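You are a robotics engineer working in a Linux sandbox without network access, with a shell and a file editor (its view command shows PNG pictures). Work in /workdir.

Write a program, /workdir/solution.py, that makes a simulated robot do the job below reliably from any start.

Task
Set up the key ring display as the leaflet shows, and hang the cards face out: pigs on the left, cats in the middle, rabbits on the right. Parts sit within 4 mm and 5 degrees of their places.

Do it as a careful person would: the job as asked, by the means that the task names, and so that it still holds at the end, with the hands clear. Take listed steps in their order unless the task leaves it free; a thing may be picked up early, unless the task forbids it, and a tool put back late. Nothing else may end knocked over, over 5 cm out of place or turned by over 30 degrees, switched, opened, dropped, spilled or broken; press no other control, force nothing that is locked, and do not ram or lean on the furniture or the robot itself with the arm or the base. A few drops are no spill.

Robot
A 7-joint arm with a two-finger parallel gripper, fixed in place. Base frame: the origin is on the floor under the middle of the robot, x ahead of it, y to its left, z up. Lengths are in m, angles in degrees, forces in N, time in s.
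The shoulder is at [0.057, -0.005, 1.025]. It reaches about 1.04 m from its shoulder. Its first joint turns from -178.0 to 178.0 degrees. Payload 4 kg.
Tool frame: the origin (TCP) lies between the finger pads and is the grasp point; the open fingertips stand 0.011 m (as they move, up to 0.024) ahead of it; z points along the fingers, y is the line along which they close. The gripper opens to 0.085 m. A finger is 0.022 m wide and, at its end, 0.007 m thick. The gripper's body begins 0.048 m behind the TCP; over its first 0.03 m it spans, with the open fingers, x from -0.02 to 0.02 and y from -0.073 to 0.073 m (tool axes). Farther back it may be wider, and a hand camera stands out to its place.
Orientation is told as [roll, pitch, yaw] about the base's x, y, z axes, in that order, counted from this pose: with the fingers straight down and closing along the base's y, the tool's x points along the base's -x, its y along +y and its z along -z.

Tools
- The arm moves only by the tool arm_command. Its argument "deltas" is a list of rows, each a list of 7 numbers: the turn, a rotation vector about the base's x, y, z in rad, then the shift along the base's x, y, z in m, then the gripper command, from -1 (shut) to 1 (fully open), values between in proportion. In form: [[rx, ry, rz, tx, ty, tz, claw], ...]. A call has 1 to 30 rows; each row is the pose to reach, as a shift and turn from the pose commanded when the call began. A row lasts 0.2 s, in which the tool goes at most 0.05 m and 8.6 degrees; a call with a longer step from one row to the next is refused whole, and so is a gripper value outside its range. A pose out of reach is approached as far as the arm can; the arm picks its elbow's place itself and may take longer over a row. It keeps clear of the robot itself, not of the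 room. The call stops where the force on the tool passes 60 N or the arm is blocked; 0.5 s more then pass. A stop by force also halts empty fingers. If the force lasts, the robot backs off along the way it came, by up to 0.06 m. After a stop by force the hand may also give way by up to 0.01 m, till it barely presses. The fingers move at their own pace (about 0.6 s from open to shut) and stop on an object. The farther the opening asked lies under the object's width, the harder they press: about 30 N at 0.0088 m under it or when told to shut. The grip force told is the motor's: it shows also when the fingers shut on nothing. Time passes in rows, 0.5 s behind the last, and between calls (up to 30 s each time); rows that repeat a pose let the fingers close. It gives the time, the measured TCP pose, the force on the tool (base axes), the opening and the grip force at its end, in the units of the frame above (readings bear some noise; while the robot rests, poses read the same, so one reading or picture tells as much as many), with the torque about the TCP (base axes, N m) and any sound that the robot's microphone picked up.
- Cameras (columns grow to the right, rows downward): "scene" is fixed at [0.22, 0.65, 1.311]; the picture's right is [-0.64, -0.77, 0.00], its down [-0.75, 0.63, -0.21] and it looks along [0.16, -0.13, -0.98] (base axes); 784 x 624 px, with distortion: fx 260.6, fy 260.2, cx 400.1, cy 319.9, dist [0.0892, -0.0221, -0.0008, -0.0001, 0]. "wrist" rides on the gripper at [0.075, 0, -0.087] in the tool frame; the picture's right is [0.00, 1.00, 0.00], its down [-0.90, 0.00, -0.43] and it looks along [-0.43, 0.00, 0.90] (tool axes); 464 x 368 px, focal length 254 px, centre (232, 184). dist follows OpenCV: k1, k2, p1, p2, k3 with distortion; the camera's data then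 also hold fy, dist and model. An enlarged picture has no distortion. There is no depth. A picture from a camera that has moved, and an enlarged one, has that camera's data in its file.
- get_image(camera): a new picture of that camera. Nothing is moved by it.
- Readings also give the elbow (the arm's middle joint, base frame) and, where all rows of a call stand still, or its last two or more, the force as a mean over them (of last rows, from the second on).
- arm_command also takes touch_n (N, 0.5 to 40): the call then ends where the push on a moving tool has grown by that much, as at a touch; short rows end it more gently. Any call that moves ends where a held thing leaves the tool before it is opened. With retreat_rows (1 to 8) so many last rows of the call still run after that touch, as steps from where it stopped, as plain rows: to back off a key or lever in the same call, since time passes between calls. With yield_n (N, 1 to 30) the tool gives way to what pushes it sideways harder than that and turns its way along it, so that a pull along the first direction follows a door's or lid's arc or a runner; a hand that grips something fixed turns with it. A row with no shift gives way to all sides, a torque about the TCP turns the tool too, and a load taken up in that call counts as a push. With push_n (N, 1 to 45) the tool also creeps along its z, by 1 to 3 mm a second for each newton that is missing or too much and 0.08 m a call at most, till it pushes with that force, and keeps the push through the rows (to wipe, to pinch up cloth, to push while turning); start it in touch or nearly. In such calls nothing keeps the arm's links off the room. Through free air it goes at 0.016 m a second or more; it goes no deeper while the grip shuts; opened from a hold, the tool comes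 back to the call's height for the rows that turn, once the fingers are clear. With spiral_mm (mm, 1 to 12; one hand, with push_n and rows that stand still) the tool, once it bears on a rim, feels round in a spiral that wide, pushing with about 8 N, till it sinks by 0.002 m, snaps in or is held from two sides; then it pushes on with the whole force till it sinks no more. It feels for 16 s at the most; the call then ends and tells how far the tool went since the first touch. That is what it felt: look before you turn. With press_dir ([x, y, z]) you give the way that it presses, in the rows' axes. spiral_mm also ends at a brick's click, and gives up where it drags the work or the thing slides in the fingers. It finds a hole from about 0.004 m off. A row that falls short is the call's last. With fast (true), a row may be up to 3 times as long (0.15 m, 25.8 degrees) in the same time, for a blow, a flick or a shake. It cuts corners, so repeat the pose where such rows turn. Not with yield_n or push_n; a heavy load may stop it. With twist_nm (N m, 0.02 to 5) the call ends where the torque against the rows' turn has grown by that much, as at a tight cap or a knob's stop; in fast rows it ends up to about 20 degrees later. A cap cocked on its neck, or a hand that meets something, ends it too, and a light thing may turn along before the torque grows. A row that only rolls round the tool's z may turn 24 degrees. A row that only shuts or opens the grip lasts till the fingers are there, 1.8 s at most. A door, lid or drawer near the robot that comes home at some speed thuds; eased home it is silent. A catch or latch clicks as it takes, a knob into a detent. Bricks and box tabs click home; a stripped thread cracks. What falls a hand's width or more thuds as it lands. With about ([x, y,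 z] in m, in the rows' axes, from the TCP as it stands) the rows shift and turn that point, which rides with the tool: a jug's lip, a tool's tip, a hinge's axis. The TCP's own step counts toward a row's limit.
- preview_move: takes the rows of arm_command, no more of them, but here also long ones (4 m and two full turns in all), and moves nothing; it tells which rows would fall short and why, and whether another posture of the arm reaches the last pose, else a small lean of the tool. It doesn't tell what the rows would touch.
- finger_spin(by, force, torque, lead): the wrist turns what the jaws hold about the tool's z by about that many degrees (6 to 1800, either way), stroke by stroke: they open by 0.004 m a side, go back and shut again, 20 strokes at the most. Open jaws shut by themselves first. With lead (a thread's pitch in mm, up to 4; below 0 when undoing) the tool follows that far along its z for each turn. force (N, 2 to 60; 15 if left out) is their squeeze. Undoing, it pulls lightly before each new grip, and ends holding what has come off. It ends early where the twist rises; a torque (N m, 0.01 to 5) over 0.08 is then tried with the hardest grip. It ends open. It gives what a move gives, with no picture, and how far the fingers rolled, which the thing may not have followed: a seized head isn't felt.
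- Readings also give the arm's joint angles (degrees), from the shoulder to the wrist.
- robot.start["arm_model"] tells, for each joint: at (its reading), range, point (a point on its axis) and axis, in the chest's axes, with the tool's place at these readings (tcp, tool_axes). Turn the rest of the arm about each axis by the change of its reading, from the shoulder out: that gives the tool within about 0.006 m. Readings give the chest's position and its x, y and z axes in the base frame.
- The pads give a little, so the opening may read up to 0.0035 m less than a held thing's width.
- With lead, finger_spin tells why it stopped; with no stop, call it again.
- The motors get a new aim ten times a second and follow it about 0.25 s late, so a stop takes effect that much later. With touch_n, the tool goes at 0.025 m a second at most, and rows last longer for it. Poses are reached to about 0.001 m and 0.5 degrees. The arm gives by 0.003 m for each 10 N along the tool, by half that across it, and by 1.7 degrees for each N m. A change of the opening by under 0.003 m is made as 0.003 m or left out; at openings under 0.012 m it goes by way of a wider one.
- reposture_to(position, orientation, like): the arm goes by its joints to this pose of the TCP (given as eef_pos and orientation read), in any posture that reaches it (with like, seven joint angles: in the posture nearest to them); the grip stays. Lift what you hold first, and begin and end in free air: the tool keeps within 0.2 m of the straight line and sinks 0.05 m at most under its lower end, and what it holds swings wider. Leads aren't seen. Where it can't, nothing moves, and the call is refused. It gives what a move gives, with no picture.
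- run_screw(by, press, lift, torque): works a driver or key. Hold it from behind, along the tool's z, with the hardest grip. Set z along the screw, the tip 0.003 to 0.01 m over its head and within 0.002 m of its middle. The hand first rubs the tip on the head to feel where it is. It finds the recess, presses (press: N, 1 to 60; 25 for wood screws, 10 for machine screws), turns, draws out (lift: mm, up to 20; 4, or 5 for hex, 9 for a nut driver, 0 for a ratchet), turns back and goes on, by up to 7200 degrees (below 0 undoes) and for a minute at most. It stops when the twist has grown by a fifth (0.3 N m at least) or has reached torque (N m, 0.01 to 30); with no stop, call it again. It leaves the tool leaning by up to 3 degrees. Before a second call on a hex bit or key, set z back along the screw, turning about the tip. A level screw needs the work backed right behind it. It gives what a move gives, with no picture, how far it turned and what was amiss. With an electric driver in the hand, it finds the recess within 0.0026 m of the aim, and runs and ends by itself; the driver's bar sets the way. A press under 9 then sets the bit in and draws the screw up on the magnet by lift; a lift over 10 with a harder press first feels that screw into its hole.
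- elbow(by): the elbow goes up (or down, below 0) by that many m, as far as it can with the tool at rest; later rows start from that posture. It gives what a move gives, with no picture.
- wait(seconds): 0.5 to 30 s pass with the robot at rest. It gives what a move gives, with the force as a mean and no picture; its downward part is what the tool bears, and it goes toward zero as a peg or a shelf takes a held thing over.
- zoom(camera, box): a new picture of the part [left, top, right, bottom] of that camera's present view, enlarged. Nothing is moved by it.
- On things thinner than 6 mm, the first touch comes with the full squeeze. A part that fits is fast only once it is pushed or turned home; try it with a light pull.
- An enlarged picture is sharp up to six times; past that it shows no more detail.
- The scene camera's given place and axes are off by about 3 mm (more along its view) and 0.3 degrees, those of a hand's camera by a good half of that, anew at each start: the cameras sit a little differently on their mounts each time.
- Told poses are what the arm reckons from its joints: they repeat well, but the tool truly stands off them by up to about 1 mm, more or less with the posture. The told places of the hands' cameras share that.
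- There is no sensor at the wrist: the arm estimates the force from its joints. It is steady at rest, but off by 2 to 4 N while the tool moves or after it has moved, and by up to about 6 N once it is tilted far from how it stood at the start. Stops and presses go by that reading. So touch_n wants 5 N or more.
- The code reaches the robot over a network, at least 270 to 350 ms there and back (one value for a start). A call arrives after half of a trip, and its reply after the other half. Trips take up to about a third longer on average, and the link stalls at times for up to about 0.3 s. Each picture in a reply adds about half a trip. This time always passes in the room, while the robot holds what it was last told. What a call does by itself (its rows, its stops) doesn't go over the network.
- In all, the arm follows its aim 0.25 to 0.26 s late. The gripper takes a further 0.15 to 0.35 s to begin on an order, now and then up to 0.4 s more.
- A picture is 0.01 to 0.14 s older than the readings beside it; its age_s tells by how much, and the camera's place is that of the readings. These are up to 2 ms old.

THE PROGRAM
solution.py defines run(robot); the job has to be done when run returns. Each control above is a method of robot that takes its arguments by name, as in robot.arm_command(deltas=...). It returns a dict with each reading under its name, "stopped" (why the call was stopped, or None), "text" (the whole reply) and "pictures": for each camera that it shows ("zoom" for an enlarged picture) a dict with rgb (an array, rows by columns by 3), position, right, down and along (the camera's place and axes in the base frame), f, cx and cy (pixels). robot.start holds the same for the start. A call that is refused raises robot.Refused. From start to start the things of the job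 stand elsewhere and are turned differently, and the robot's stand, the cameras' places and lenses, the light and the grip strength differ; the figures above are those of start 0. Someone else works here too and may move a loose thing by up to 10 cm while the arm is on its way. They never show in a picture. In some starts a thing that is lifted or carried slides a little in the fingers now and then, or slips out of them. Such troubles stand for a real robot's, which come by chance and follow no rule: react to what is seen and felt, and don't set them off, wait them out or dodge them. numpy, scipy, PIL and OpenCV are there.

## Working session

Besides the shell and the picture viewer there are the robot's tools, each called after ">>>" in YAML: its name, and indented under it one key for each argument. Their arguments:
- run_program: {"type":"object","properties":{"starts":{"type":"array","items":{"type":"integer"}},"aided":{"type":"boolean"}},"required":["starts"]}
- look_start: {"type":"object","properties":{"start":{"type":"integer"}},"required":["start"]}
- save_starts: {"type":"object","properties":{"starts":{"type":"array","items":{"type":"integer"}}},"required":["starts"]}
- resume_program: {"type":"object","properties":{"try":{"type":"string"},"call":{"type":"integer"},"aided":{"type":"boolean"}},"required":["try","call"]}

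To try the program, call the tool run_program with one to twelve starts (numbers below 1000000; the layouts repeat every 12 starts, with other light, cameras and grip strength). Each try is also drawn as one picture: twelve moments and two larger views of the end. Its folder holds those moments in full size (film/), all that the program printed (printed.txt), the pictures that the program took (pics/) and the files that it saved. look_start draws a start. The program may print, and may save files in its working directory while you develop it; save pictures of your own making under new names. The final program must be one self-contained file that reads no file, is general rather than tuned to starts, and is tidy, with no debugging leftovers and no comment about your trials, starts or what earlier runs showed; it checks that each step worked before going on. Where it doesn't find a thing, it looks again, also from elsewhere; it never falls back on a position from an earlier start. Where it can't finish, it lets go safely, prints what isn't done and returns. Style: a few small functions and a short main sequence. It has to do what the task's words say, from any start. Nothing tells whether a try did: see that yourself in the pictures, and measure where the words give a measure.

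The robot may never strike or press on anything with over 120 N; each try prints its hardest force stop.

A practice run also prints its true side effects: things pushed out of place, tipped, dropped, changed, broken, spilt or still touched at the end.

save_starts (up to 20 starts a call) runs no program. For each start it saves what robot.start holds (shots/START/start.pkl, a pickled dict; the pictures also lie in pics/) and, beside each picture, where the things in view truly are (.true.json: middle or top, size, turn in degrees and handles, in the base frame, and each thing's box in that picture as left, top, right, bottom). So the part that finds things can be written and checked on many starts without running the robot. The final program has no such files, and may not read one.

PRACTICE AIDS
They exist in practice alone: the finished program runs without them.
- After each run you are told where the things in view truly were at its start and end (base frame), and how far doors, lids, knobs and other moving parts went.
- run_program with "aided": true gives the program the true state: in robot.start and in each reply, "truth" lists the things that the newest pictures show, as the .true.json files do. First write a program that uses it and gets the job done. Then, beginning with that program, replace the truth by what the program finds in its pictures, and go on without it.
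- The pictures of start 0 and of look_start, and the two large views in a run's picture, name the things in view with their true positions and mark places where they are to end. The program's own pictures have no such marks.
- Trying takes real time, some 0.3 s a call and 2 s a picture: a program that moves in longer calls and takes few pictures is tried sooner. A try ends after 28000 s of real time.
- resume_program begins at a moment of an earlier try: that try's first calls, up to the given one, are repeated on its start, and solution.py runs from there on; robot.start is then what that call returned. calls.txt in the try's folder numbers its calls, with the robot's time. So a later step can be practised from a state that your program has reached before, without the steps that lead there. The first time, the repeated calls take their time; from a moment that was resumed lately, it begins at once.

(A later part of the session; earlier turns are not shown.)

```bash
cd /workdir && wc -l src/* && ls runs | tail -5
```

```text
   163 src/a_geometry.py
    86 src/b_kinematics.py
   161 src/c_motion.py
   107 src/d_shapes.py
   132 src/e_kit.py
   272 src/f_vision.py
   141 src/g_bench.py
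   113 src/h_camera.py
   252 src/i_plan.py
   250 src/j_look.py
   187 src/k_handle.py
   110 src/l_job.py
  1974 total
035_start5
036_start5
037_start5
038_start5
039_start5
```

```bash
cd /workdir && cat src/k_handle.py src/l_job.py
```

```text
# ---------------------------------------------------------------- handling

GOOD_ENOUGH = 5.0


class Handler:
    """Picks things up and puts them in their places."""

    def __init__(self, eyes):
        self.eyes, self.arm, self.camera, self.bench = eyes, eyes.arm, eyes.camera, eyes.bench
        self.width, self.misses = OPEN, {}

    def plan_pick(self, things, goals):
        """The thing, grip and tool pose with which one of the things gets to a goal best, or None."""
        best = (np.inf, None)
        for with_rests in (False, True):
            for thing in things:
                costs, tools = grip_costs(self.bench, self.camera, thing, place_of(self.bench, thing), GRIPS[thing.kind], False)
                if np.isfinite(costs).any():
                    costs += stages(self.bench, self.camera, thing, goals, rests(self.bench, thing) if with_rests else [])[1]
                    k = costs.argmin()
                    best = min(best, (costs[k], (thing, GRIPS[thing.kind][k], tools[k])), key=lambda pair: pair[0])
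            if best[0] < GOOD_ENOUGH:
                break
        return best[1]

    def plan_put(self, goals):
        """The best place to go on to with the held thing as it sits in the fingers, and the tool pose there."""
        thing, grip = self.arm.held, Grip(inv(self.arm.hold), self.width, 0)
        for with_rests in (False, True):
            between = rests(self.bench, thing) if with_rests else []
            costs, tools = zip(*[grip_costs(self.bench, self.camera, thing, place, [grip], True) for place in goals + between])
            costs = np.ravel(costs) + np.minimum(stages(self.bench, self.camera, thing, goals, between)[0], 50)
            if costs.min() < GOOD_ENOUGH:
                break
        if np.isinf(costs.min()):
            raise Trouble(f"there is no place for the {thing.kind.shape.name} as it is held")
        return (goals + between)[costs.argmin()], tools[costs.argmin()][0]

    def pick(self, thing, grip, tool):
        """Take a thing and lift it out. Nothing is taken where a close look shows that the grip won't do."""
        arm, bench = self.arm, self.bench
        (back,), (lifted,) = hand_way(place_of(bench, thing), tool[None])
        arm.fingers(grip.width + PLAY)
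        arm.travel(back[-1], bench.obstacles(), [tool, lifted[-1]])
        relative, views = inv(thing.pose) @ tool, []
        for mm in (3, 1):
            views.append(self.eyes.close_up(thing))
            moved, place = refit(thing, views, mm), place_of(bench, thing)
            if moved > 8 * MM or np.isinf(grip_costs(bench, self.camera, thing, place, [grip], False)[0][0]):
                return
            tool = shift(-Z * min(self.misses.get(thing, 0), 3) * 0.6 * MM) @ thing.pose @ relative
            arm.go(tool @ at(z=-28))
        if not (arm.feel(tool, tool[:3, 2], 4 * MM) or apart(arm.tool, tool)[0] < 3 * MM) or not self.grasp(thing, grip):
            self.misses[thing] = self.misses.get(thing, 0) + 1
            self.withdraw(thing.kind)
            raise Trouble(f"the {thing.kind.shape.name} could not be taken")
        if arm.line(shift(place.out * (place.depth + HANDLING[thing.kind].lift * MM)) @ arm.tool, 8 * MM):
            raise Trouble(f"the {thing.kind.shape.name} did not come out")
        self.eyes.check_hold()

    def grasp(self, thing, grip):
        """Close the fingers on a thing. Gives whether they hold it."""
        self.width = grip.width
        self.arm.fingers(grip.width - HANDLING[thing.kind].squeeze * MM)
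        if -4 * MM < self.arm.width - grip.width < 2.5 * MM and self.arm.reply["gripper_force"] > 2:
            thing.pose, self.arm.gripped = self.arm.tool @ inv(grip.pose), self.arm.width
            self.arm.take(thing)
        return self.arm.held is thing

    def withdraw(self, kind):
        """Let go, and draw the hand back."""
        self.arm.held = None
        self.arm.fingers(self.width + PLAY)
        self.arm.line(self.arm.tool @ at(z=-HANDLING[kind].back), 8 * MM)

    def tool_at(self, place, gap):
        """The tool pose with which the held thing is out of the mouth of a place by gap."""
        return shift((place.depth + gap) * place.out) @ place.turned_like(self.arm.held.pose) @ inv(self.arm.hold)

    def short_of(self, place):
        """How far the held thing still has to go into a place."""
        return (origin(self.arm.held.pose) - origin(place.pose)) @ place.out

    def lower(self, place, aside):
        """Bring the held thing into a place, feeling its way. Gives whether it got there."""
        legs = [(-5 * MM, MM), (4 * MM - place.depth, 5 * MM)] * (place.depth > 0.012)
        legs += [(-place.depth - HANDLING[place.kind].press * MM, MM)]
        all(self.arm.feel(shift(aside) @ self.tool_at(place, gap), -place.out, 1.2 * pace) for gap, pace in legs)
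        return self.short_of(place) < min(0.45 * place.depth or 1, 5 * MM)

    def push(self, place):
        """Push the held peg into its hole, with a light grip that lets it turn into line. The display gives way before
        the arm feels it, and sheds its pegs if it rocks, so the camera watches each step. Gives whether the peg got there."""
        arm, firm, stood = self.arm, self.arm.asked, -np.inf
        arm.fingers(self.width - 2.2 * MM)
        for _ in range(16):
            self.eyes.follow_place(place)
            left, stands = self.short_of(place), origin(place.pose) @ place.out
            stood = max(stood, stands)
            FITLOG(None, 'push left %.1f yield %.1f' % (left / MM, (stood - stands) / MM), *[0] * 5)
            if left < -5 * MM or stood - stands > (0.9 if left < 3 * MM else 3) * MM:
                break
            arm.line(shift(-np.clip(left - 2.5 * MM, 1.2 * MM, 5 * MM) * place.out) @ arm.tool, 1.2 * MM, touch_n=12)
        if left < 3 * MM:
            return True
        arm.fingers(firm)
        return False

    def insert(self, place, miss):
        """Try to bring the held thing into a place, aiming so far to the side that the camera judges worst."""
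        aside = miss * unit(np.cross(self.arm.tool[:3, 1], place.out) + 0.25 * rng.normal(size=3))
        aside -= (aside @ place.out) * place.out
        self.arm.go(shift(aside) @ self.tool_at(place, 9 * MM))
        self.eyes.check_hold()
        self.arm.go(shift(aside) @ self.tool_at(place, 4 * MM))
        return self.push(place) if place.kind is PEG and place.out[2] < 0.9 else self.lower(place, aside)

    def put(self, place, tool):
        """Set the held thing into a place. It stays in the hand where it has slid so that the way has to be planned anew."""
        arm, thing = self.arm, self.arm.held
        (back,), (lifted,) = hand_way(place, tool[None])
        arm.travel(lifted[-1], self.eyes.obstacles(), [tool, back[-1]])
        if self.eyes.check_hold() > 4 * MM:
            return
        for miss in np.array([0, 1.3, -1.3, 0.3, 2.6, -2.6]) * MM:
            self.eyes.check_mouths(place)
            if self.insert(place, miss):
                break
            arm.line(self.tool_at(place, HANDLING[thing.kind].lift * MM), 5 * MM)
        else:
            raise Trouble(f"the {thing.kind.shape.name} did not go in")
        self.withdraw(thing.kind)
        self.eyes.check_seat(thing, place)

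    def bring(self, things, goals):
        """Take one of the things to one of the goals, by way of rests if need be. Gives the thing, or None if none
        can be gripped."""
        arm = self.arm
        if arm.held and arm.held not in things:
            self.park(arm.held)
        for _ in range(10):
            if arm.held:
                things, (place, tool) = [arm.held], self.plan_put(goals)
                self.put(place, tool)
                if place in goals and not arm.held:
                    return things[0]
            else:
                if things[0].kind is HEADER:
                    self.eyes.inspect(things[0])
                plan = self.plan_pick(things, goals)
                if not plan:
                    return None
                self.pick(*plan)
        raise Trouble(f"the {things[0].kind.shape.name} does not get to its place")

    def park(self, thing, shunned=NO_BOXES):
        """Put a thing out of the way. Gives whether that could be done."""
        places = rests(self.bench, thing, shunned)
        return bool(places and self.bring([thing], places))

    def loose(self, kinds=GRIPS):
        return [thing for thing in self.bench.things if thing.kind in kinds and thing not in self.bench.placed.values()]

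    def free(self, things):
        """Move away a loose neighbour that keeps the hand from these things."""
        middles = np.array([origin(thing.pose) for thing in things])
        zones = shift(middles) @ box(160, 160, 400)
        others = [other for other in self.loose() if other not in things and clearance(other.boxes[None], zones)[0] < 0]
        others.sort(key=lambda other: clearance(other.boxes[None], all_boxes(things), 0.1)[0])
        if not any(self.park(other, zones) for other in others):
            raise Trouble(f"the {things[0].kind.shape.name} can't be reached")

    def carry_out(self, step):
        """Do one step of the leaflet."""
        for _ in range(4):
            things = self.loose([step.kind])
            if not things:
                raise Trouble(f"a {step.kind.shape.name} is not to be seen")
            done = self.bring(things, [located(self.bench, step)])
            if done:
                self.bench.placed[step] = done
                return
            self.free(things)
        raise Trouble(f"the {step.kind.shape.name} can't be reached")


# ---------------------------------------------------------------- setting the plinth

WALL = 29.3 * MM
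WALL_GRIPS = products(at(np.array([-110, 110]), 42.8), facing(-Z, X), HALF_TURNS[::3], shift(-Z * fingertip(WALL)))


def plinth_goal(bench):
    """Between the holders, facing the robot, where the hand gets at the display from the front and from above."""
    return bench.frame @ at(0, origin(inv(bench.frame) @ shift(SHOULDER))[1] / MM + 545, 15)


def drag_ways(bench, count=300):
    """Ways to slide the plinth to its goal, the best first: four poses each, and the loose things that are in the way."""
    plinth = bench.one(PLINTH)
    start = level(plinth.pose)
    whole = step_between(start, plinth_goal(bench)) * [0, 0, 1, 1, 1, 0]
    knots = whole * np.sort(np.append(rng.uniform(0, 1, (count, 2)), [[0, 1]] * count, 1))[..., None]
    knots[:, 1:3] += rng.normal(size=(count, 2, 6)) * rng.uniform(0, 1, (count, 1, 1)) * [0, 0, 0.5, 0.06, 0.08, 0]
    ways = nudged(start, np.linspace(knots[:, :-1], knots[:, 1:], 20, axis=2).reshape(count, -1, 6))
    bodies, others = ways @ PLINTH.shape.boxes[0], [thing for thing in bench.things if thing is not plinth]
    room = np.array([clearance(bodies, thing.boxes) for thing in others]).T
    hit = room < np.array([min(0.012, clearance(bodies[:1, :1], thing.boxes)[0] - MM) for thing in others])
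    cost = np.abs(np.diff(knots, axis=1)).sum(1) @ [0, 0, 0.3, 1, 1, 0] + 8 * (0.03 - np.maximum(room, 0.012)).sum(1)
    cost += hit @ [1 if thing.kind in GRIPS else 100 for thing in others]
    overhang = np.abs(origin(inv(bench.frame) @ ways)[..., 1])
    cost += 100 * (overhang.max(1) > np.maximum(overhang[:, 0] + MM, 0.14))
    return [(nudged(start, knots[k]), list(itertools.compress(others, hit[k]))) for k in np.argsort(cost) if cost[k] < 100]


def drag_plan(bench):
    """The best way for the plinth that the arm can follow: its poses, the grip, and what has to be cleared away first."""
    for knots, in_the_way in drag_ways(bench)[:40]:
        way = np.concatenate([knots[:1]] + [straight(A, B, 8 * MM, 3) for A, B in zip(knots, knots[1:])])
        tools = way[None, ::3] @ WALL_GRIPS[:, None]
        room = clearance((tools[:, :, None] @ hand_boxes(WALL + 0.012)).reshape(len(tools), -1, 4, 4),
                         bench.boxes(bench.one(PLINTH), *in_the_way))
        cost = efforts(tools)[1].min(1) + np.where(room > 4 * MM, 30 * (0.03 - room), np.inf)
        if cost.min() < 3:
            return way, WALL_GRIPS[cost.argmin()], in_the_way
    raise Trouble("there is no way for the plinth")


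def drag(hands, way, grip):
    """Slide the plinth along a way by the back wall of one of its sockets."""
    arm, eyes, plinth = hands.arm, hands.eyes, hands.bench.one(PLINTH)
    arm.fingers(WALL + 0.012)
    arm.travel(way[0] @ grip @ at(z=-70), eyes.obstacles(), way[::6] @ grip)
    refit(plinth, [eyes.close_up(plinth)], 3)
    if apart(plinth.pose, way[0])[0] > 8 * MM:
        return
    tools = level(plinth.pose) @ inv(way[0]) @ way @ grip
    arm.go(tools[0] @ at(z=-25))
    hands.width = WALL + 5 * MM
    if arm.feel(tools[0], -Z, 4 * MM) and hands.grasp(plinth, Grip(grip, WALL, 0)):
        arm.follow(tools[1:], touch_n=20)
    hands.withdraw(PLINTH)
    eyes.inspect(plinth, 8)


def set_plinth(hands):
    """Slide the bare plinth to where the display is to stand."""
    bench = hands.bench
    if hands.arm.held:
        hands.park(hands.arm.held)
    for _ in range(8):
        distance, angle = apart(level(bench.one(PLINTH).pose), plinth_goal(bench))
        if distance < 0.012 and angle < 4:
            return
        way, grip, in_the_way = drag_plan(bench)
        zone = np.concatenate([way[::4] @ box(310, 145, 60), [way[-1] @ box(330, (-150, 80), 60)]])
        if not in_the_way:
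            drag(hands, way, grip)
        elif not any(hands.park(thing, zone) for thing in in_the_way):
            raise Trouble("the plinth's way can't be cleared")
    raise Trouble("the plinth does not get to its place")


# ---------------------------------------------------------------- the job

def back_off(hands):
    """After a trouble: forget what has been lost, and take the hand into free air."""
    hands.bench.things = [thing for thing in hands.bench.things if not thing.lost]
    arm, obstacles = hands.arm, hands.eyes.obstacles()
    ways = unit(np.array([Z, -arm.tool[:3, 2], Z - arm.tool[:3, 2], *(rng.normal(size=(30, 3)) + Z)]))
    tools = shift(ways[:, None] * np.array([[0.01], [0.03], [0.06]])) @ arm.tool
    room = clearance(tools.reshape(-1, 1, 4, 4) @ arm.boxes(), obstacles).reshape(len(ways), -1)
    if clearance(arm.tool @ arm.boxes()[None], obstacles)[0] < 0.015:
        arm.line(tools[room.sum(1).argmax(), -1], 4 * MM, touch_n=15)


def undone(bench):
    return [step for step in STEPS if step not in bench.placed]


def run(robot):
    hands = Handler(Lookout(Arm(robot)))
    for _ in range(25):
        try:
            hands.eyes.look_over()
            if not undone(hands.bench):
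                print("The display is set up.")
                return
            if len(hands.bench.placed) == 1:
                set_plinth(hands)
            for step in undone(hands.bench):
                hands.carry_out(step)
        except Trouble as trouble:
            print("Trouble:", trouble)
            back_off(hands)
    print("Not done:", ", ".join(step.kind.shape.name for step in undone(hands.bench)))
```

```bash
cd /workdir && cat src/j_look.py src/c_motion.py
```

```text
# ---------------------------------------------------------------- looking

UNKNOWN = np.array([box(1000, 500, (0, 110)), box(1300, (200, 450), (0, 280))])
DISPLAY_FRONT = products(at(x=np.arange(-120, 121, 60)), at(z=np.arange(0, 241, 60)), at(y=-50))


def surface_of(thing, most=60):
    """Some points on a thing, and the normals times areas that go with them."""
    spots = thing.kind.shape.spots
    spots = spots[rng.permutation(len(spots))[:most]]
    return apply(thing.pose, spots[:, 0]), spots[:, 1] @ thing.pose[:3, :3].T


def legibility(header, view):
    """How much the view looks like the text "little charms", upright on the front of a header at this pose."""
    x, z = np.meshgrid(np.arange(-80, 80.1, 1), np.arange(-20, 20.1, 1))
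    points = np.stack([x, np.full(x.shape, -7.5), z], -1).reshape(-1, 3) * MM
    seen = view.sees(HEADER.shape, header, points).reshape(x.shape)
    letters, ascenders, gap = np.abs(z) < 6, np.abs(z - 10.5) < 2, (np.abs(z) < 6) & (np.abs(x + 16) < 4)
    if seen[letters].mean() < 0.4 or unit(origin(header) - view.eye) @ header[:3, 1] < 0.25:
        return 0
    light = view.features[2].take(view.project(header[None], points)[1][0]).reshape(x.shape)
    ink = seen & (light > np.percentile(light[seen], 35) + 0.25)

    def inked(zone):
        return ink[zone].sum() / max(seen[zone].sum(), 1)

    upright = 2 * (inked(ascenders) - inked(ascenders[::-1, ::-1])) - inked(gap) + inked(gap[::-1, ::-1])
    return inked(letters) + upright - 3 * max(inked(z > 15), inked(z < -15)) - 0.05


class Lookout:
    """Keeps what is known of the bench up to date, with the hand's camera."""

    def __init__(self, arm):
        self.arm, self.camera, self.surveys = arm, HandCamera(arm), 0
        self.bench = Bench(board_frame(arm.robot.start["pictures"]["scene"]))

    def obstacles(self):
        return self.bench.obstacles(self.arm.held)

    def close_up(self, thing, points=None):
        return self.camera.close_up(thing.corners if points is None else points, self.bench.boxes(thing, part="screens"))

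    def best_views(self, tools, points, areas, least_room):
        """Those of these tool poses from which a surface shows, the best first."""
        arm, screens = self.arm, self.bench.boxes(self.arm.held, part="screens")
        (joints, effort), obstacles = efforts(tools[:, None]), np.concatenate([self.obstacles(), STAND])
        worth = -0.1 * effort.min(1) - 0.3 * apart(tools, arm.tool)[0] - 0.001 * apart(tools, arm.tool)[1]
        bodies = np.concatenate([tools[:, None] @ arm.boxes(), arm_boxes(joints[np.arange(len(tools)), effort.argmin(1)])], 1)
        possible = np.isfinite(worth) & (clearance(bodies, obstacles) >= least_room)
        sight = np.array([self.camera.sight(tool, points, areas, np.concatenate([screens, tool @ arm.screens()]))
                          for tool in tools[possible]])
        order = np.argsort(-worth[possible] - sight / sight.max(initial=0.01))
        return tools[possible][order[sight[order] > 0.03]]

    def visit(self, points, areas, count=400):
        """Go to where a surface shows well. Gives whether there is such a place."""
        ways = unit(unit(rng.normal(size=(count, 3)) * [1, 1, 0]) - Z * np.tan(rng.uniform(0.5, 1.5, (count, 1))))
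        distances = np.maximum(1.3 * np.ptp(points, axis=0).max(), 0.17) + rng.uniform(0, 0.12, (count, 1))
        tools = self.camera.aimed(points.mean(0), ways, distances, rng.normal(size=(count, 3)))
        return any(self.arm.reach(tool, self.obstacles()) for tool in self.best_views(tools, points, areas, 0.03)[:5])

    def inspect(self, thing, mm=3):
        """Look closely at a thing from where it shows well."""
        if thing.kind is HEADER:
            return self.read(thing, mm)
        self.visit(*surface_of(thing))
        return refit(thing, [self.close_up(thing)], mm)

    def read(self, header, mm):
        """Look at the faces of the header till its text shows, to tell which way it stands."""
        views, moved = [], 0
        for face in sorted(header.pose @ HALF_TURNS[::3], key=lambda T: T[:3, 1] @ (SHOULDER - origin(T))):
            points = origin(face @ products(at(x=np.arange(-100, 101, 25)), at(y=-7.5, z=np.array([-6, 12]))))
            if self.visit(points, np.tile(-face[:3, 1], (len(points), 1))):
                views.append(self.close_up(header))
                moved += refit(header, views, mm)
                scores = [sum(legibility(T, view) for view in views) for T in header.pose @ HALF_TURNS]
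                header.pose = header.pose @ HALF_TURNS[np.argmax(scores)]
                if max(scores) > 0.3:
                    break
        return moved

    def check_hold(self):
        """See how the held thing sits in the fingers. Gives how far that has changed."""
        arm, thing = self.arm, self.arm.held
        wobble = HANDLING[thing.kind].wobble
        spreads = [np.append(np.radians([wobble, angle, wobble]), np.array([mm, 0.4, mm]) * MM)
                   for angle, mm in ((0.4, 1), (2, 4), (10, 10))]
        moved = track(thing, thing.kind, [self.close_up(thing)], spreads, arm.tool[:3, :3])
        arm.take(thing)
        return moved

    def peek(self, holder, point, out, count=300):
        """Shift the hand till it has a good view of a mouth, and take that view."""
        across = facing(out, X + 0.3 * Y + 0.1 * Z, origin(holder.pose @ shift(point)))
        ring = origin(across @ SPINS[::2] @ at(x=13, z=1))
        steps = rng.normal(size=(count, 6)) * rng.uniform(0, 1, (count, 1)) * np.repeat([0.25, 0.06], 3)
        tools = nudged(self.arm.tool, steps)
        ways = nudged(self.arm.tool, steps[:, None] * np.array([[0.25], [0.5], [0.75]]))
        room = clearance((ways[:, :, None] @ self.arm.boxes()).reshape(count, -1, 4, 4), self.obstacles())
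        for tool in self.best_views(tools[room > 8 * MM], ring, np.tile(out, (len(ring), 1)), 8 * MM)[:1]:
            self.arm.go(tool)
        return self.close_up(holder, apply(across, CORNERS * [0.04, 0.04, 0]))

    def follow(self, point, mm=2.5):
        """See from here where the display stands. Where it tips, it is taken to have shifted as it has at the point."""
        parts, whole = self.bench.display()
        local = inv(whole.pose) @ shift(point)
        views = [self.camera.close_up(whole.corners, self.bench.boxes(*parts, part="screens"))]
        track(whole, in_sight(whole, views), views, [slack(whole.kind, mm) * factor for factor in (1, 2, 4)])
        self.bench.stand(shift(origin(whole.pose @ local) - origin(level(whole.pose) @ local)) @ level(whole.pose))

    def follow_place(self, place):
        """Move a place in the display along with the display."""
        if place.drawn in STEPS:
            self.follow(origin(place.pose))
            place.pose = located(self.bench, place.drawn).pose

    def check_mouths(self, place):
        """Look at the mouths of a place from two sides, and move the place to where they are."""
        start = self.arm.tool
        self.follow_place(place)
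        for holder, point in place.mouths:
            views = [self.close_up(holder), self.peek(holder, point, place.out)]
            self.arm.go(start)
            refit(holder, views, 1.3)
            place.pose = located(self.bench, place.drawn).pose

    def check_seat(self, thing, place):
        """See that a thing which has been let go at a place has stayed there."""
        thing.pose = landing(thing.kind, place.pose)
        if not place.mouths:
            self.inspect(thing, 6)
            return
        self.follow_place(place)
        thing.pose = place.pose
        refit(thing, [self.close_up(thing)], 1.2 if thing.kind is PEG else 2)
        if not place.has(thing):
            raise Trouble(f"the {thing.kind.shape.name} does not sit right")

    def stations(self, middle):
        """Tool poses from which a part of the bench shows, ever farther from the plainest."""
        spread = np.linspace(0.5 * min(self.surveys, 1), 1.5, 40)
        a, b, up, yaw, tilt = rng.normal(size=(5, 40)) * np.array([[40], [50], [15], [25], [8]]) * spread
        eyes = self.bench.frame @ at(middle + a, b - 110, 480 + up) @ turn(Z, 90 + yaw) @ turn(Y, tilt - 30) @ turn(X, 180)
        tools = eyes @ shift(-origin(self.camera.lens))
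        return tools[efforts(tools[:, None])[1].min(1) < 2]

    def survey(self):
        """Take pictures of the whole bench, and of the display from its front."""
        arm, bench, pictures = self.arm, self.bench, []
        for middle in (380, 80, -250):
            if any(arm.reach(tool, np.concatenate([self.obstacles(), bench.frame @ UNKNOWN])) for tool in self.stations(middle)[:8]):
                pictures.append(self.camera.wide_picture())
        if not pictures:
            raise Trouble("the arm found no way to look at the bench")
        if self.camera.white is None:
            self.camera.calibrate(white_of([picture["rgb"] for picture in pictures]))
        if len(bench.placed) > 3:
            front = bench.placed[STEPS[0]].pose @ DISPLAY_FRONT
            if self.visit(origin(front), -front[:, :3, 1]):
                pictures.append(self.camera.wide_picture())
        self.surveys += 1
        return [self.camera.view(picture, arm.screens()) for picture in pictures]

    def confirm(self, thing, views, parts=()):
        """Whether a known thing, made of these parts, is still about where it was, as far as the views can tell."""
        for view in views:
            view.screen(self.bench.boxes(thing, self.arm.held, *parts, part="screens"))
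        before = thing.pose
        try:
            if agreement(thing.kind, before, views)[2] > 0.02 and refit(thing, views, 2) < 3 * MM:
                thing.pose = before
        except Trouble:
            return False
        return True

    def still_there(self, step):
        """Whether a close look shows the part of a step in the display."""
        part = self.bench.placed[step]
        for _ in range(2):
            try:
                self.visit(*surface_of(part))
                self.check_seat(part, located(self.bench, step))
                return True
            except Trouble:
                part.pose = located(self.bench, step).pose
        return False

    def check_display(self, views):
        """Find the display again, and strike off the parts that have left it: any that holds no later one, and
        that the views don't bear out."""
        bench, (parts, whole) = self.bench, self.bench.display()
        if not self.confirm(whole, views, parts):
            found = bench.search(PLINTH, views)
            whole.pose = bench.one(PLINTH).pose if found is None else found
        bench.stand(level(whole.pose))
        for step in reversed(STEPS[1:]):
            if step in bench.placed and not any(earlier is step for later in bench.placed for earlier, _ in later.mouths):
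                part = bench.placed[step]
                for view in views:
                    view.screen(bench.boxes(part, self.arm.held, part="screens"))
                edges, colour, share = agreement(part.kind, part.pose, views)
                if not (min(edges, colour) > 0.6 and share > 0.05 or self.still_there(step)):
                    bench.things.remove(bench.placed.pop(step))

    def take_stock(self, views):
        """Keep the things that are still there, and find the others: first where they belong, then anywhere."""
        bench = self.bench
        sure = [self.arm.held, *bench.placed.values()]
        known, bench.things = [thing for thing in bench.things if thing in sure or self.confirm(thing, views)], []
        for view in views:
            view.screen(NO_BOXES)
        for thing in known:
            bench.add(thing, [] if thing is self.arm.held else views)
        for kind in PACKING:
            bench.find(kind, bench.homes(kind), views, leeway(0.1, 1, 4, 2))
        bench.frame = frame_through([bench.one(kind).pose for kind in PACKING])
        for kind in (HEADER, PANEL, POST, PEG, *CARDS, FINIAL):
            bench.find(kind, bench.homes(kind), views, leeway(2 if kind in CARDS else 1, 1, 2, 1))
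        for kind in bench.missing():
            if len(bench.placed) > 0 and kind in GRIPS:
                bench.find(kind, np.array([place.pose for place in places_for(bench, kind, STEPS)]), views, slack(kind, 3))
            for _ in range(kind.count + 1):
                found = bench.search(kind, views) if kind in bench.missing() else None
                if found is not None:
                    bench.add(Thing(kind, settled(kind, found)), views)

    def look_over(self):
        """Find all things on the bench, from more places if need be, and see which steps are done."""
        bench = self.bench
        for attempt in range(3):
            views = self.survey()
            if len(bench.placed) == 1:
                bench.placed.clear()
            if bench.placed and not attempt:
                self.check_display(views)
            self.take_stock(views)
            if not bench.missing():
                break
        bench.placed[STEPS[0]] = bench.one(PLINTH)
        for step in STEPS[1:]:
            for thing in bench.all(step.kind):
                if thing not in (self.arm.held, *bench.placed.values()) and located(bench, step).has(thing):
                    bench.placed.setdefault(step, thing)
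        bench.stand(level(bench.one(PLINTH).pose))


# ---------------------------------------------------------------- moving the arm

FLIP = np.diag([-1.0, 1, -1])
NO_BOXES = np.zeros((0, 4, 4))
STAND = np.array([box((-160, 130), (-100, 210), (600, 750)), box((10, 110), 100, (750, 1000)),
                  box((-160, -35), (90, 210), (750, 1700))])


def between(first, last, degrees=4):
    """Postures along the straight way in joint space."""
    return np.linspace(first, last, int(np.abs(last - first).max() / degrees) + 2)


def swings_wide(first, last):
    """Whether the tool strays too far from the straight line for one reposture."""
    way = origin(links(between(first, last))[2])
    aside = norm(way - np.linspace(way[0], way[-1], len(way)), axis=1).max()
    return aside > 0.12 or way[:, 2].min() < min(way[0, 2], way[-1, 2]) - 0.03


class Arm:
    """The robot with its last readings, the opening asked of its fingers, and what it holds at which pose in the tool."""

    def __init__(self, robot):
        self.robot, self.asked, self.gripped, self.held, self.hold = robot, OPEN, 0, None, EYE
        self.note(robot.start)

    def take(self, thing):
        self.held, self.hold = thing, inv(self.tool) @ thing.pose

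    def boxes(self):
        """The hand and what it holds, in the tool frame."""
        return np.concatenate([hand_boxes(self.width), self.hold @ self.held.kind.shape.boxes if self.held else NO_BOXES])

    def screens(self):
        """What of the hand and its load hides things from its camera, in the tool frame."""
        return np.concatenate([hand_screens(self.width), self.hold @ self.held.kind.shape.screens if self.held else NO_BOXES])

    def note(self, reply):
        rotation = Rotation.from_euler("xyz", reply["orientation"], degrees=True).as_matrix()
        self.tool, self.joints = pose(rotation @ FLIP, reply["eef_pos"]), np.array(reply["joint angles"])
        self.width, self.force, self.reply = reply["width"], np.array(reply["force"]), reply
        if self.held:
            self.held.pose = self.tool @ self.hold
            if self.width < self.gripped - 3.5 * MM:
                self.held.lost, self.held = True, None
                raise Trouble("a thing slipped out of the fingers")
        return reply["stopped"]

    def rows(self, steps, **options):
        claw = float(np.clip(2 * self.asked / OPEN - 1, -1, 1))
        return self.note(self.robot.arm_command(deltas=[[*map(float, step), claw] for step in steps], **options))

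    def fingers(self, opening):
        self.asked = opening
        self.rows(np.zeros((4, 6)))

    def follow(self, poses, **options):
        """Go through these poses, one a row. Gives the reason if the move was stopped."""
        last = self.tool
        for first in range(0, len(poses), 30):
            part = poses[first:first + 30]
            stopped, last = self.rows(step_between(last, part), **options), part[-1]
            if stopped:
                return stopped

    def line(self, goal, pace=0.025, **options):
        return self.follow(straight(self.tool, goal, pace), **options)

    def go(self, goal, pace=0.025):
        """Go straight through free air, and make sure of having arrived."""
        for _ in range(2):
            if self.line(goal, pace):
                raise Trouble("the arm met something")
            distance, angle = apart(self.tool, goal)
            if distance < 1.5 * MM and angle < 1:
                return
        if distance > 3 * MM or angle > 2:
            raise Trouble("the arm fell short of a pose")

    def feel(self, goal, way, pace, force=6):
        """Come to the goal along a direction, unless something is in the way: a touch that is felt twice in the
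        same spot. Gives whether the way was free."""
        left = np.inf
        for _ in range(5):
            before, left = left, (origin(goal) - origin(self.tool)) @ way
            if before - left < MM or before < np.inf and left < 3 * MM:
                break
            if not self.follow(straight(shift(-left * way) @ goal, goal, pace), touch_n=force):
                return True
            pace = min(pace, 2 * MM)
        return False

    def room(self, joints, obstacles):
        """How far hand, load and arm stay from the obstacles in each of these postures."""
        carried = links(joints)[2][:, None] @ self.boxes()
        return clearance(np.concatenate([carried, arm_boxes(joints)], 1), np.concatenate([obstacles, STAND]))

    def stops(self, goal, obstacles):
        """Free postures round the way to a goal, those with the least detour first."""
        stops = self.joints + np.clip(rng.uniform(-0.3, 1.3, (300, 1)), 0, 1) * (goal - self.joints)
        stops += rng.normal(size=(300, 7)) * rng.uniform(3, 35, (300, 1)) * [0.5, 0.7, 0.5, 0.7, 0.7, 0.7, 0.7]
        stops = stops[(np.abs(stops) < JOINT_LIMITS).all(1) & (stops[:, 3] > 10)]
        stops = stops[self.room(stops, obstacles) > 0.025]
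        low = np.maximum(SHOULDER[2] - origin(links(stops)[2])[:, 2], 0)
        return stops[np.argsort(norm(stops - self.joints, axis=1) + norm(stops - goal, axis=1) + 300 * low)]

    def route(self, goal, obstacles):
        """Postures from here to the goal with free straight ways between them, or None."""
        here, there = self.room(np.array([self.joints, goal]), obstacles)
        needed = min(0.025, here, there) - 3 * MM

        def joined(ways, stop):
            """The first of these ways, or one that ends near the stop, led on to the stop; None if none is free."""
            near = sorted(ways[1:], key=lambda way: norm(way[-1] - stop) + 15 * len(way))
            return next((way + [stop] for way in ways[:1] + near[:2]
                         if self.room(between(way[-1], stop), obstacles).min() >= needed), None)

        leaving, arriving = [[self.joints]], [[goal]]
        if there < 5 * MM or joined(leaving, goal):
            return [goal] if there >= 5 * MM else None
        for _ in range(3):
            for stop in self.stops(goal, obstacles)[::2]:
                out, back = joined(leaving, stop), joined(arriving, stop)
                if out and back:
                    return out[1:] + back[-2::-1]
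                leaving, arriving = leaving + [out] * bool(out), arriving + [back] * bool(back)

    def reposture(self, joints, splits=3):
        """Go by the joints, in halves where the way is too curved for one go."""
        if not (splits and swings_wide(self.joints, joints)):
            tool = links(joints)[2]
            with warnings.catch_warnings():
                warnings.simplefilter("ignore")
                angles = Rotation.from_matrix(tool[:3, :3] @ FLIP).as_euler("xyz", degrees=True)
            try:
                if self.note(self.robot.reposture_to(position=origin(tool).tolist(), orientation=angles.tolist(),
                                                     like=joints.tolist())):
                    raise Trouble("the arm met something on its way")
                return True
            except self.robot.Refused:
                splits = min(splits, 2)
        return splits and self.reposture((self.joints + joints) / 2, splits - 1) and self.reposture(joints, splits - 1)

    def reach(self, goal, obstacles, then=()):
        """Go round the obstacles to a pose, in a posture from which straight moves reach the poses in then.
        Gives whether there is a way."""
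        (joints,), (cost,) = efforts(np.array([[goal, *then]]))
        cost += 0.004 * np.abs(joints - self.joints).max(1)
        cost += 100 * np.maximum(0.02 - clearance(arm_boxes(joints), np.concatenate([obstacles, STAND])), 0)
        for best in np.argsort(cost)[:min(5, np.isfinite(cost).sum())]:
            stops = self.route(reaching(goal, joints[best]), obstacles)
            if stops and all(self.reposture(stop) for stop in stops):
                return True
        return False

    def travel(self, goal, obstacles, then=()):
        if not self.reach(goal, obstacles, then):
            raise Trouble("the arm found no way")
```

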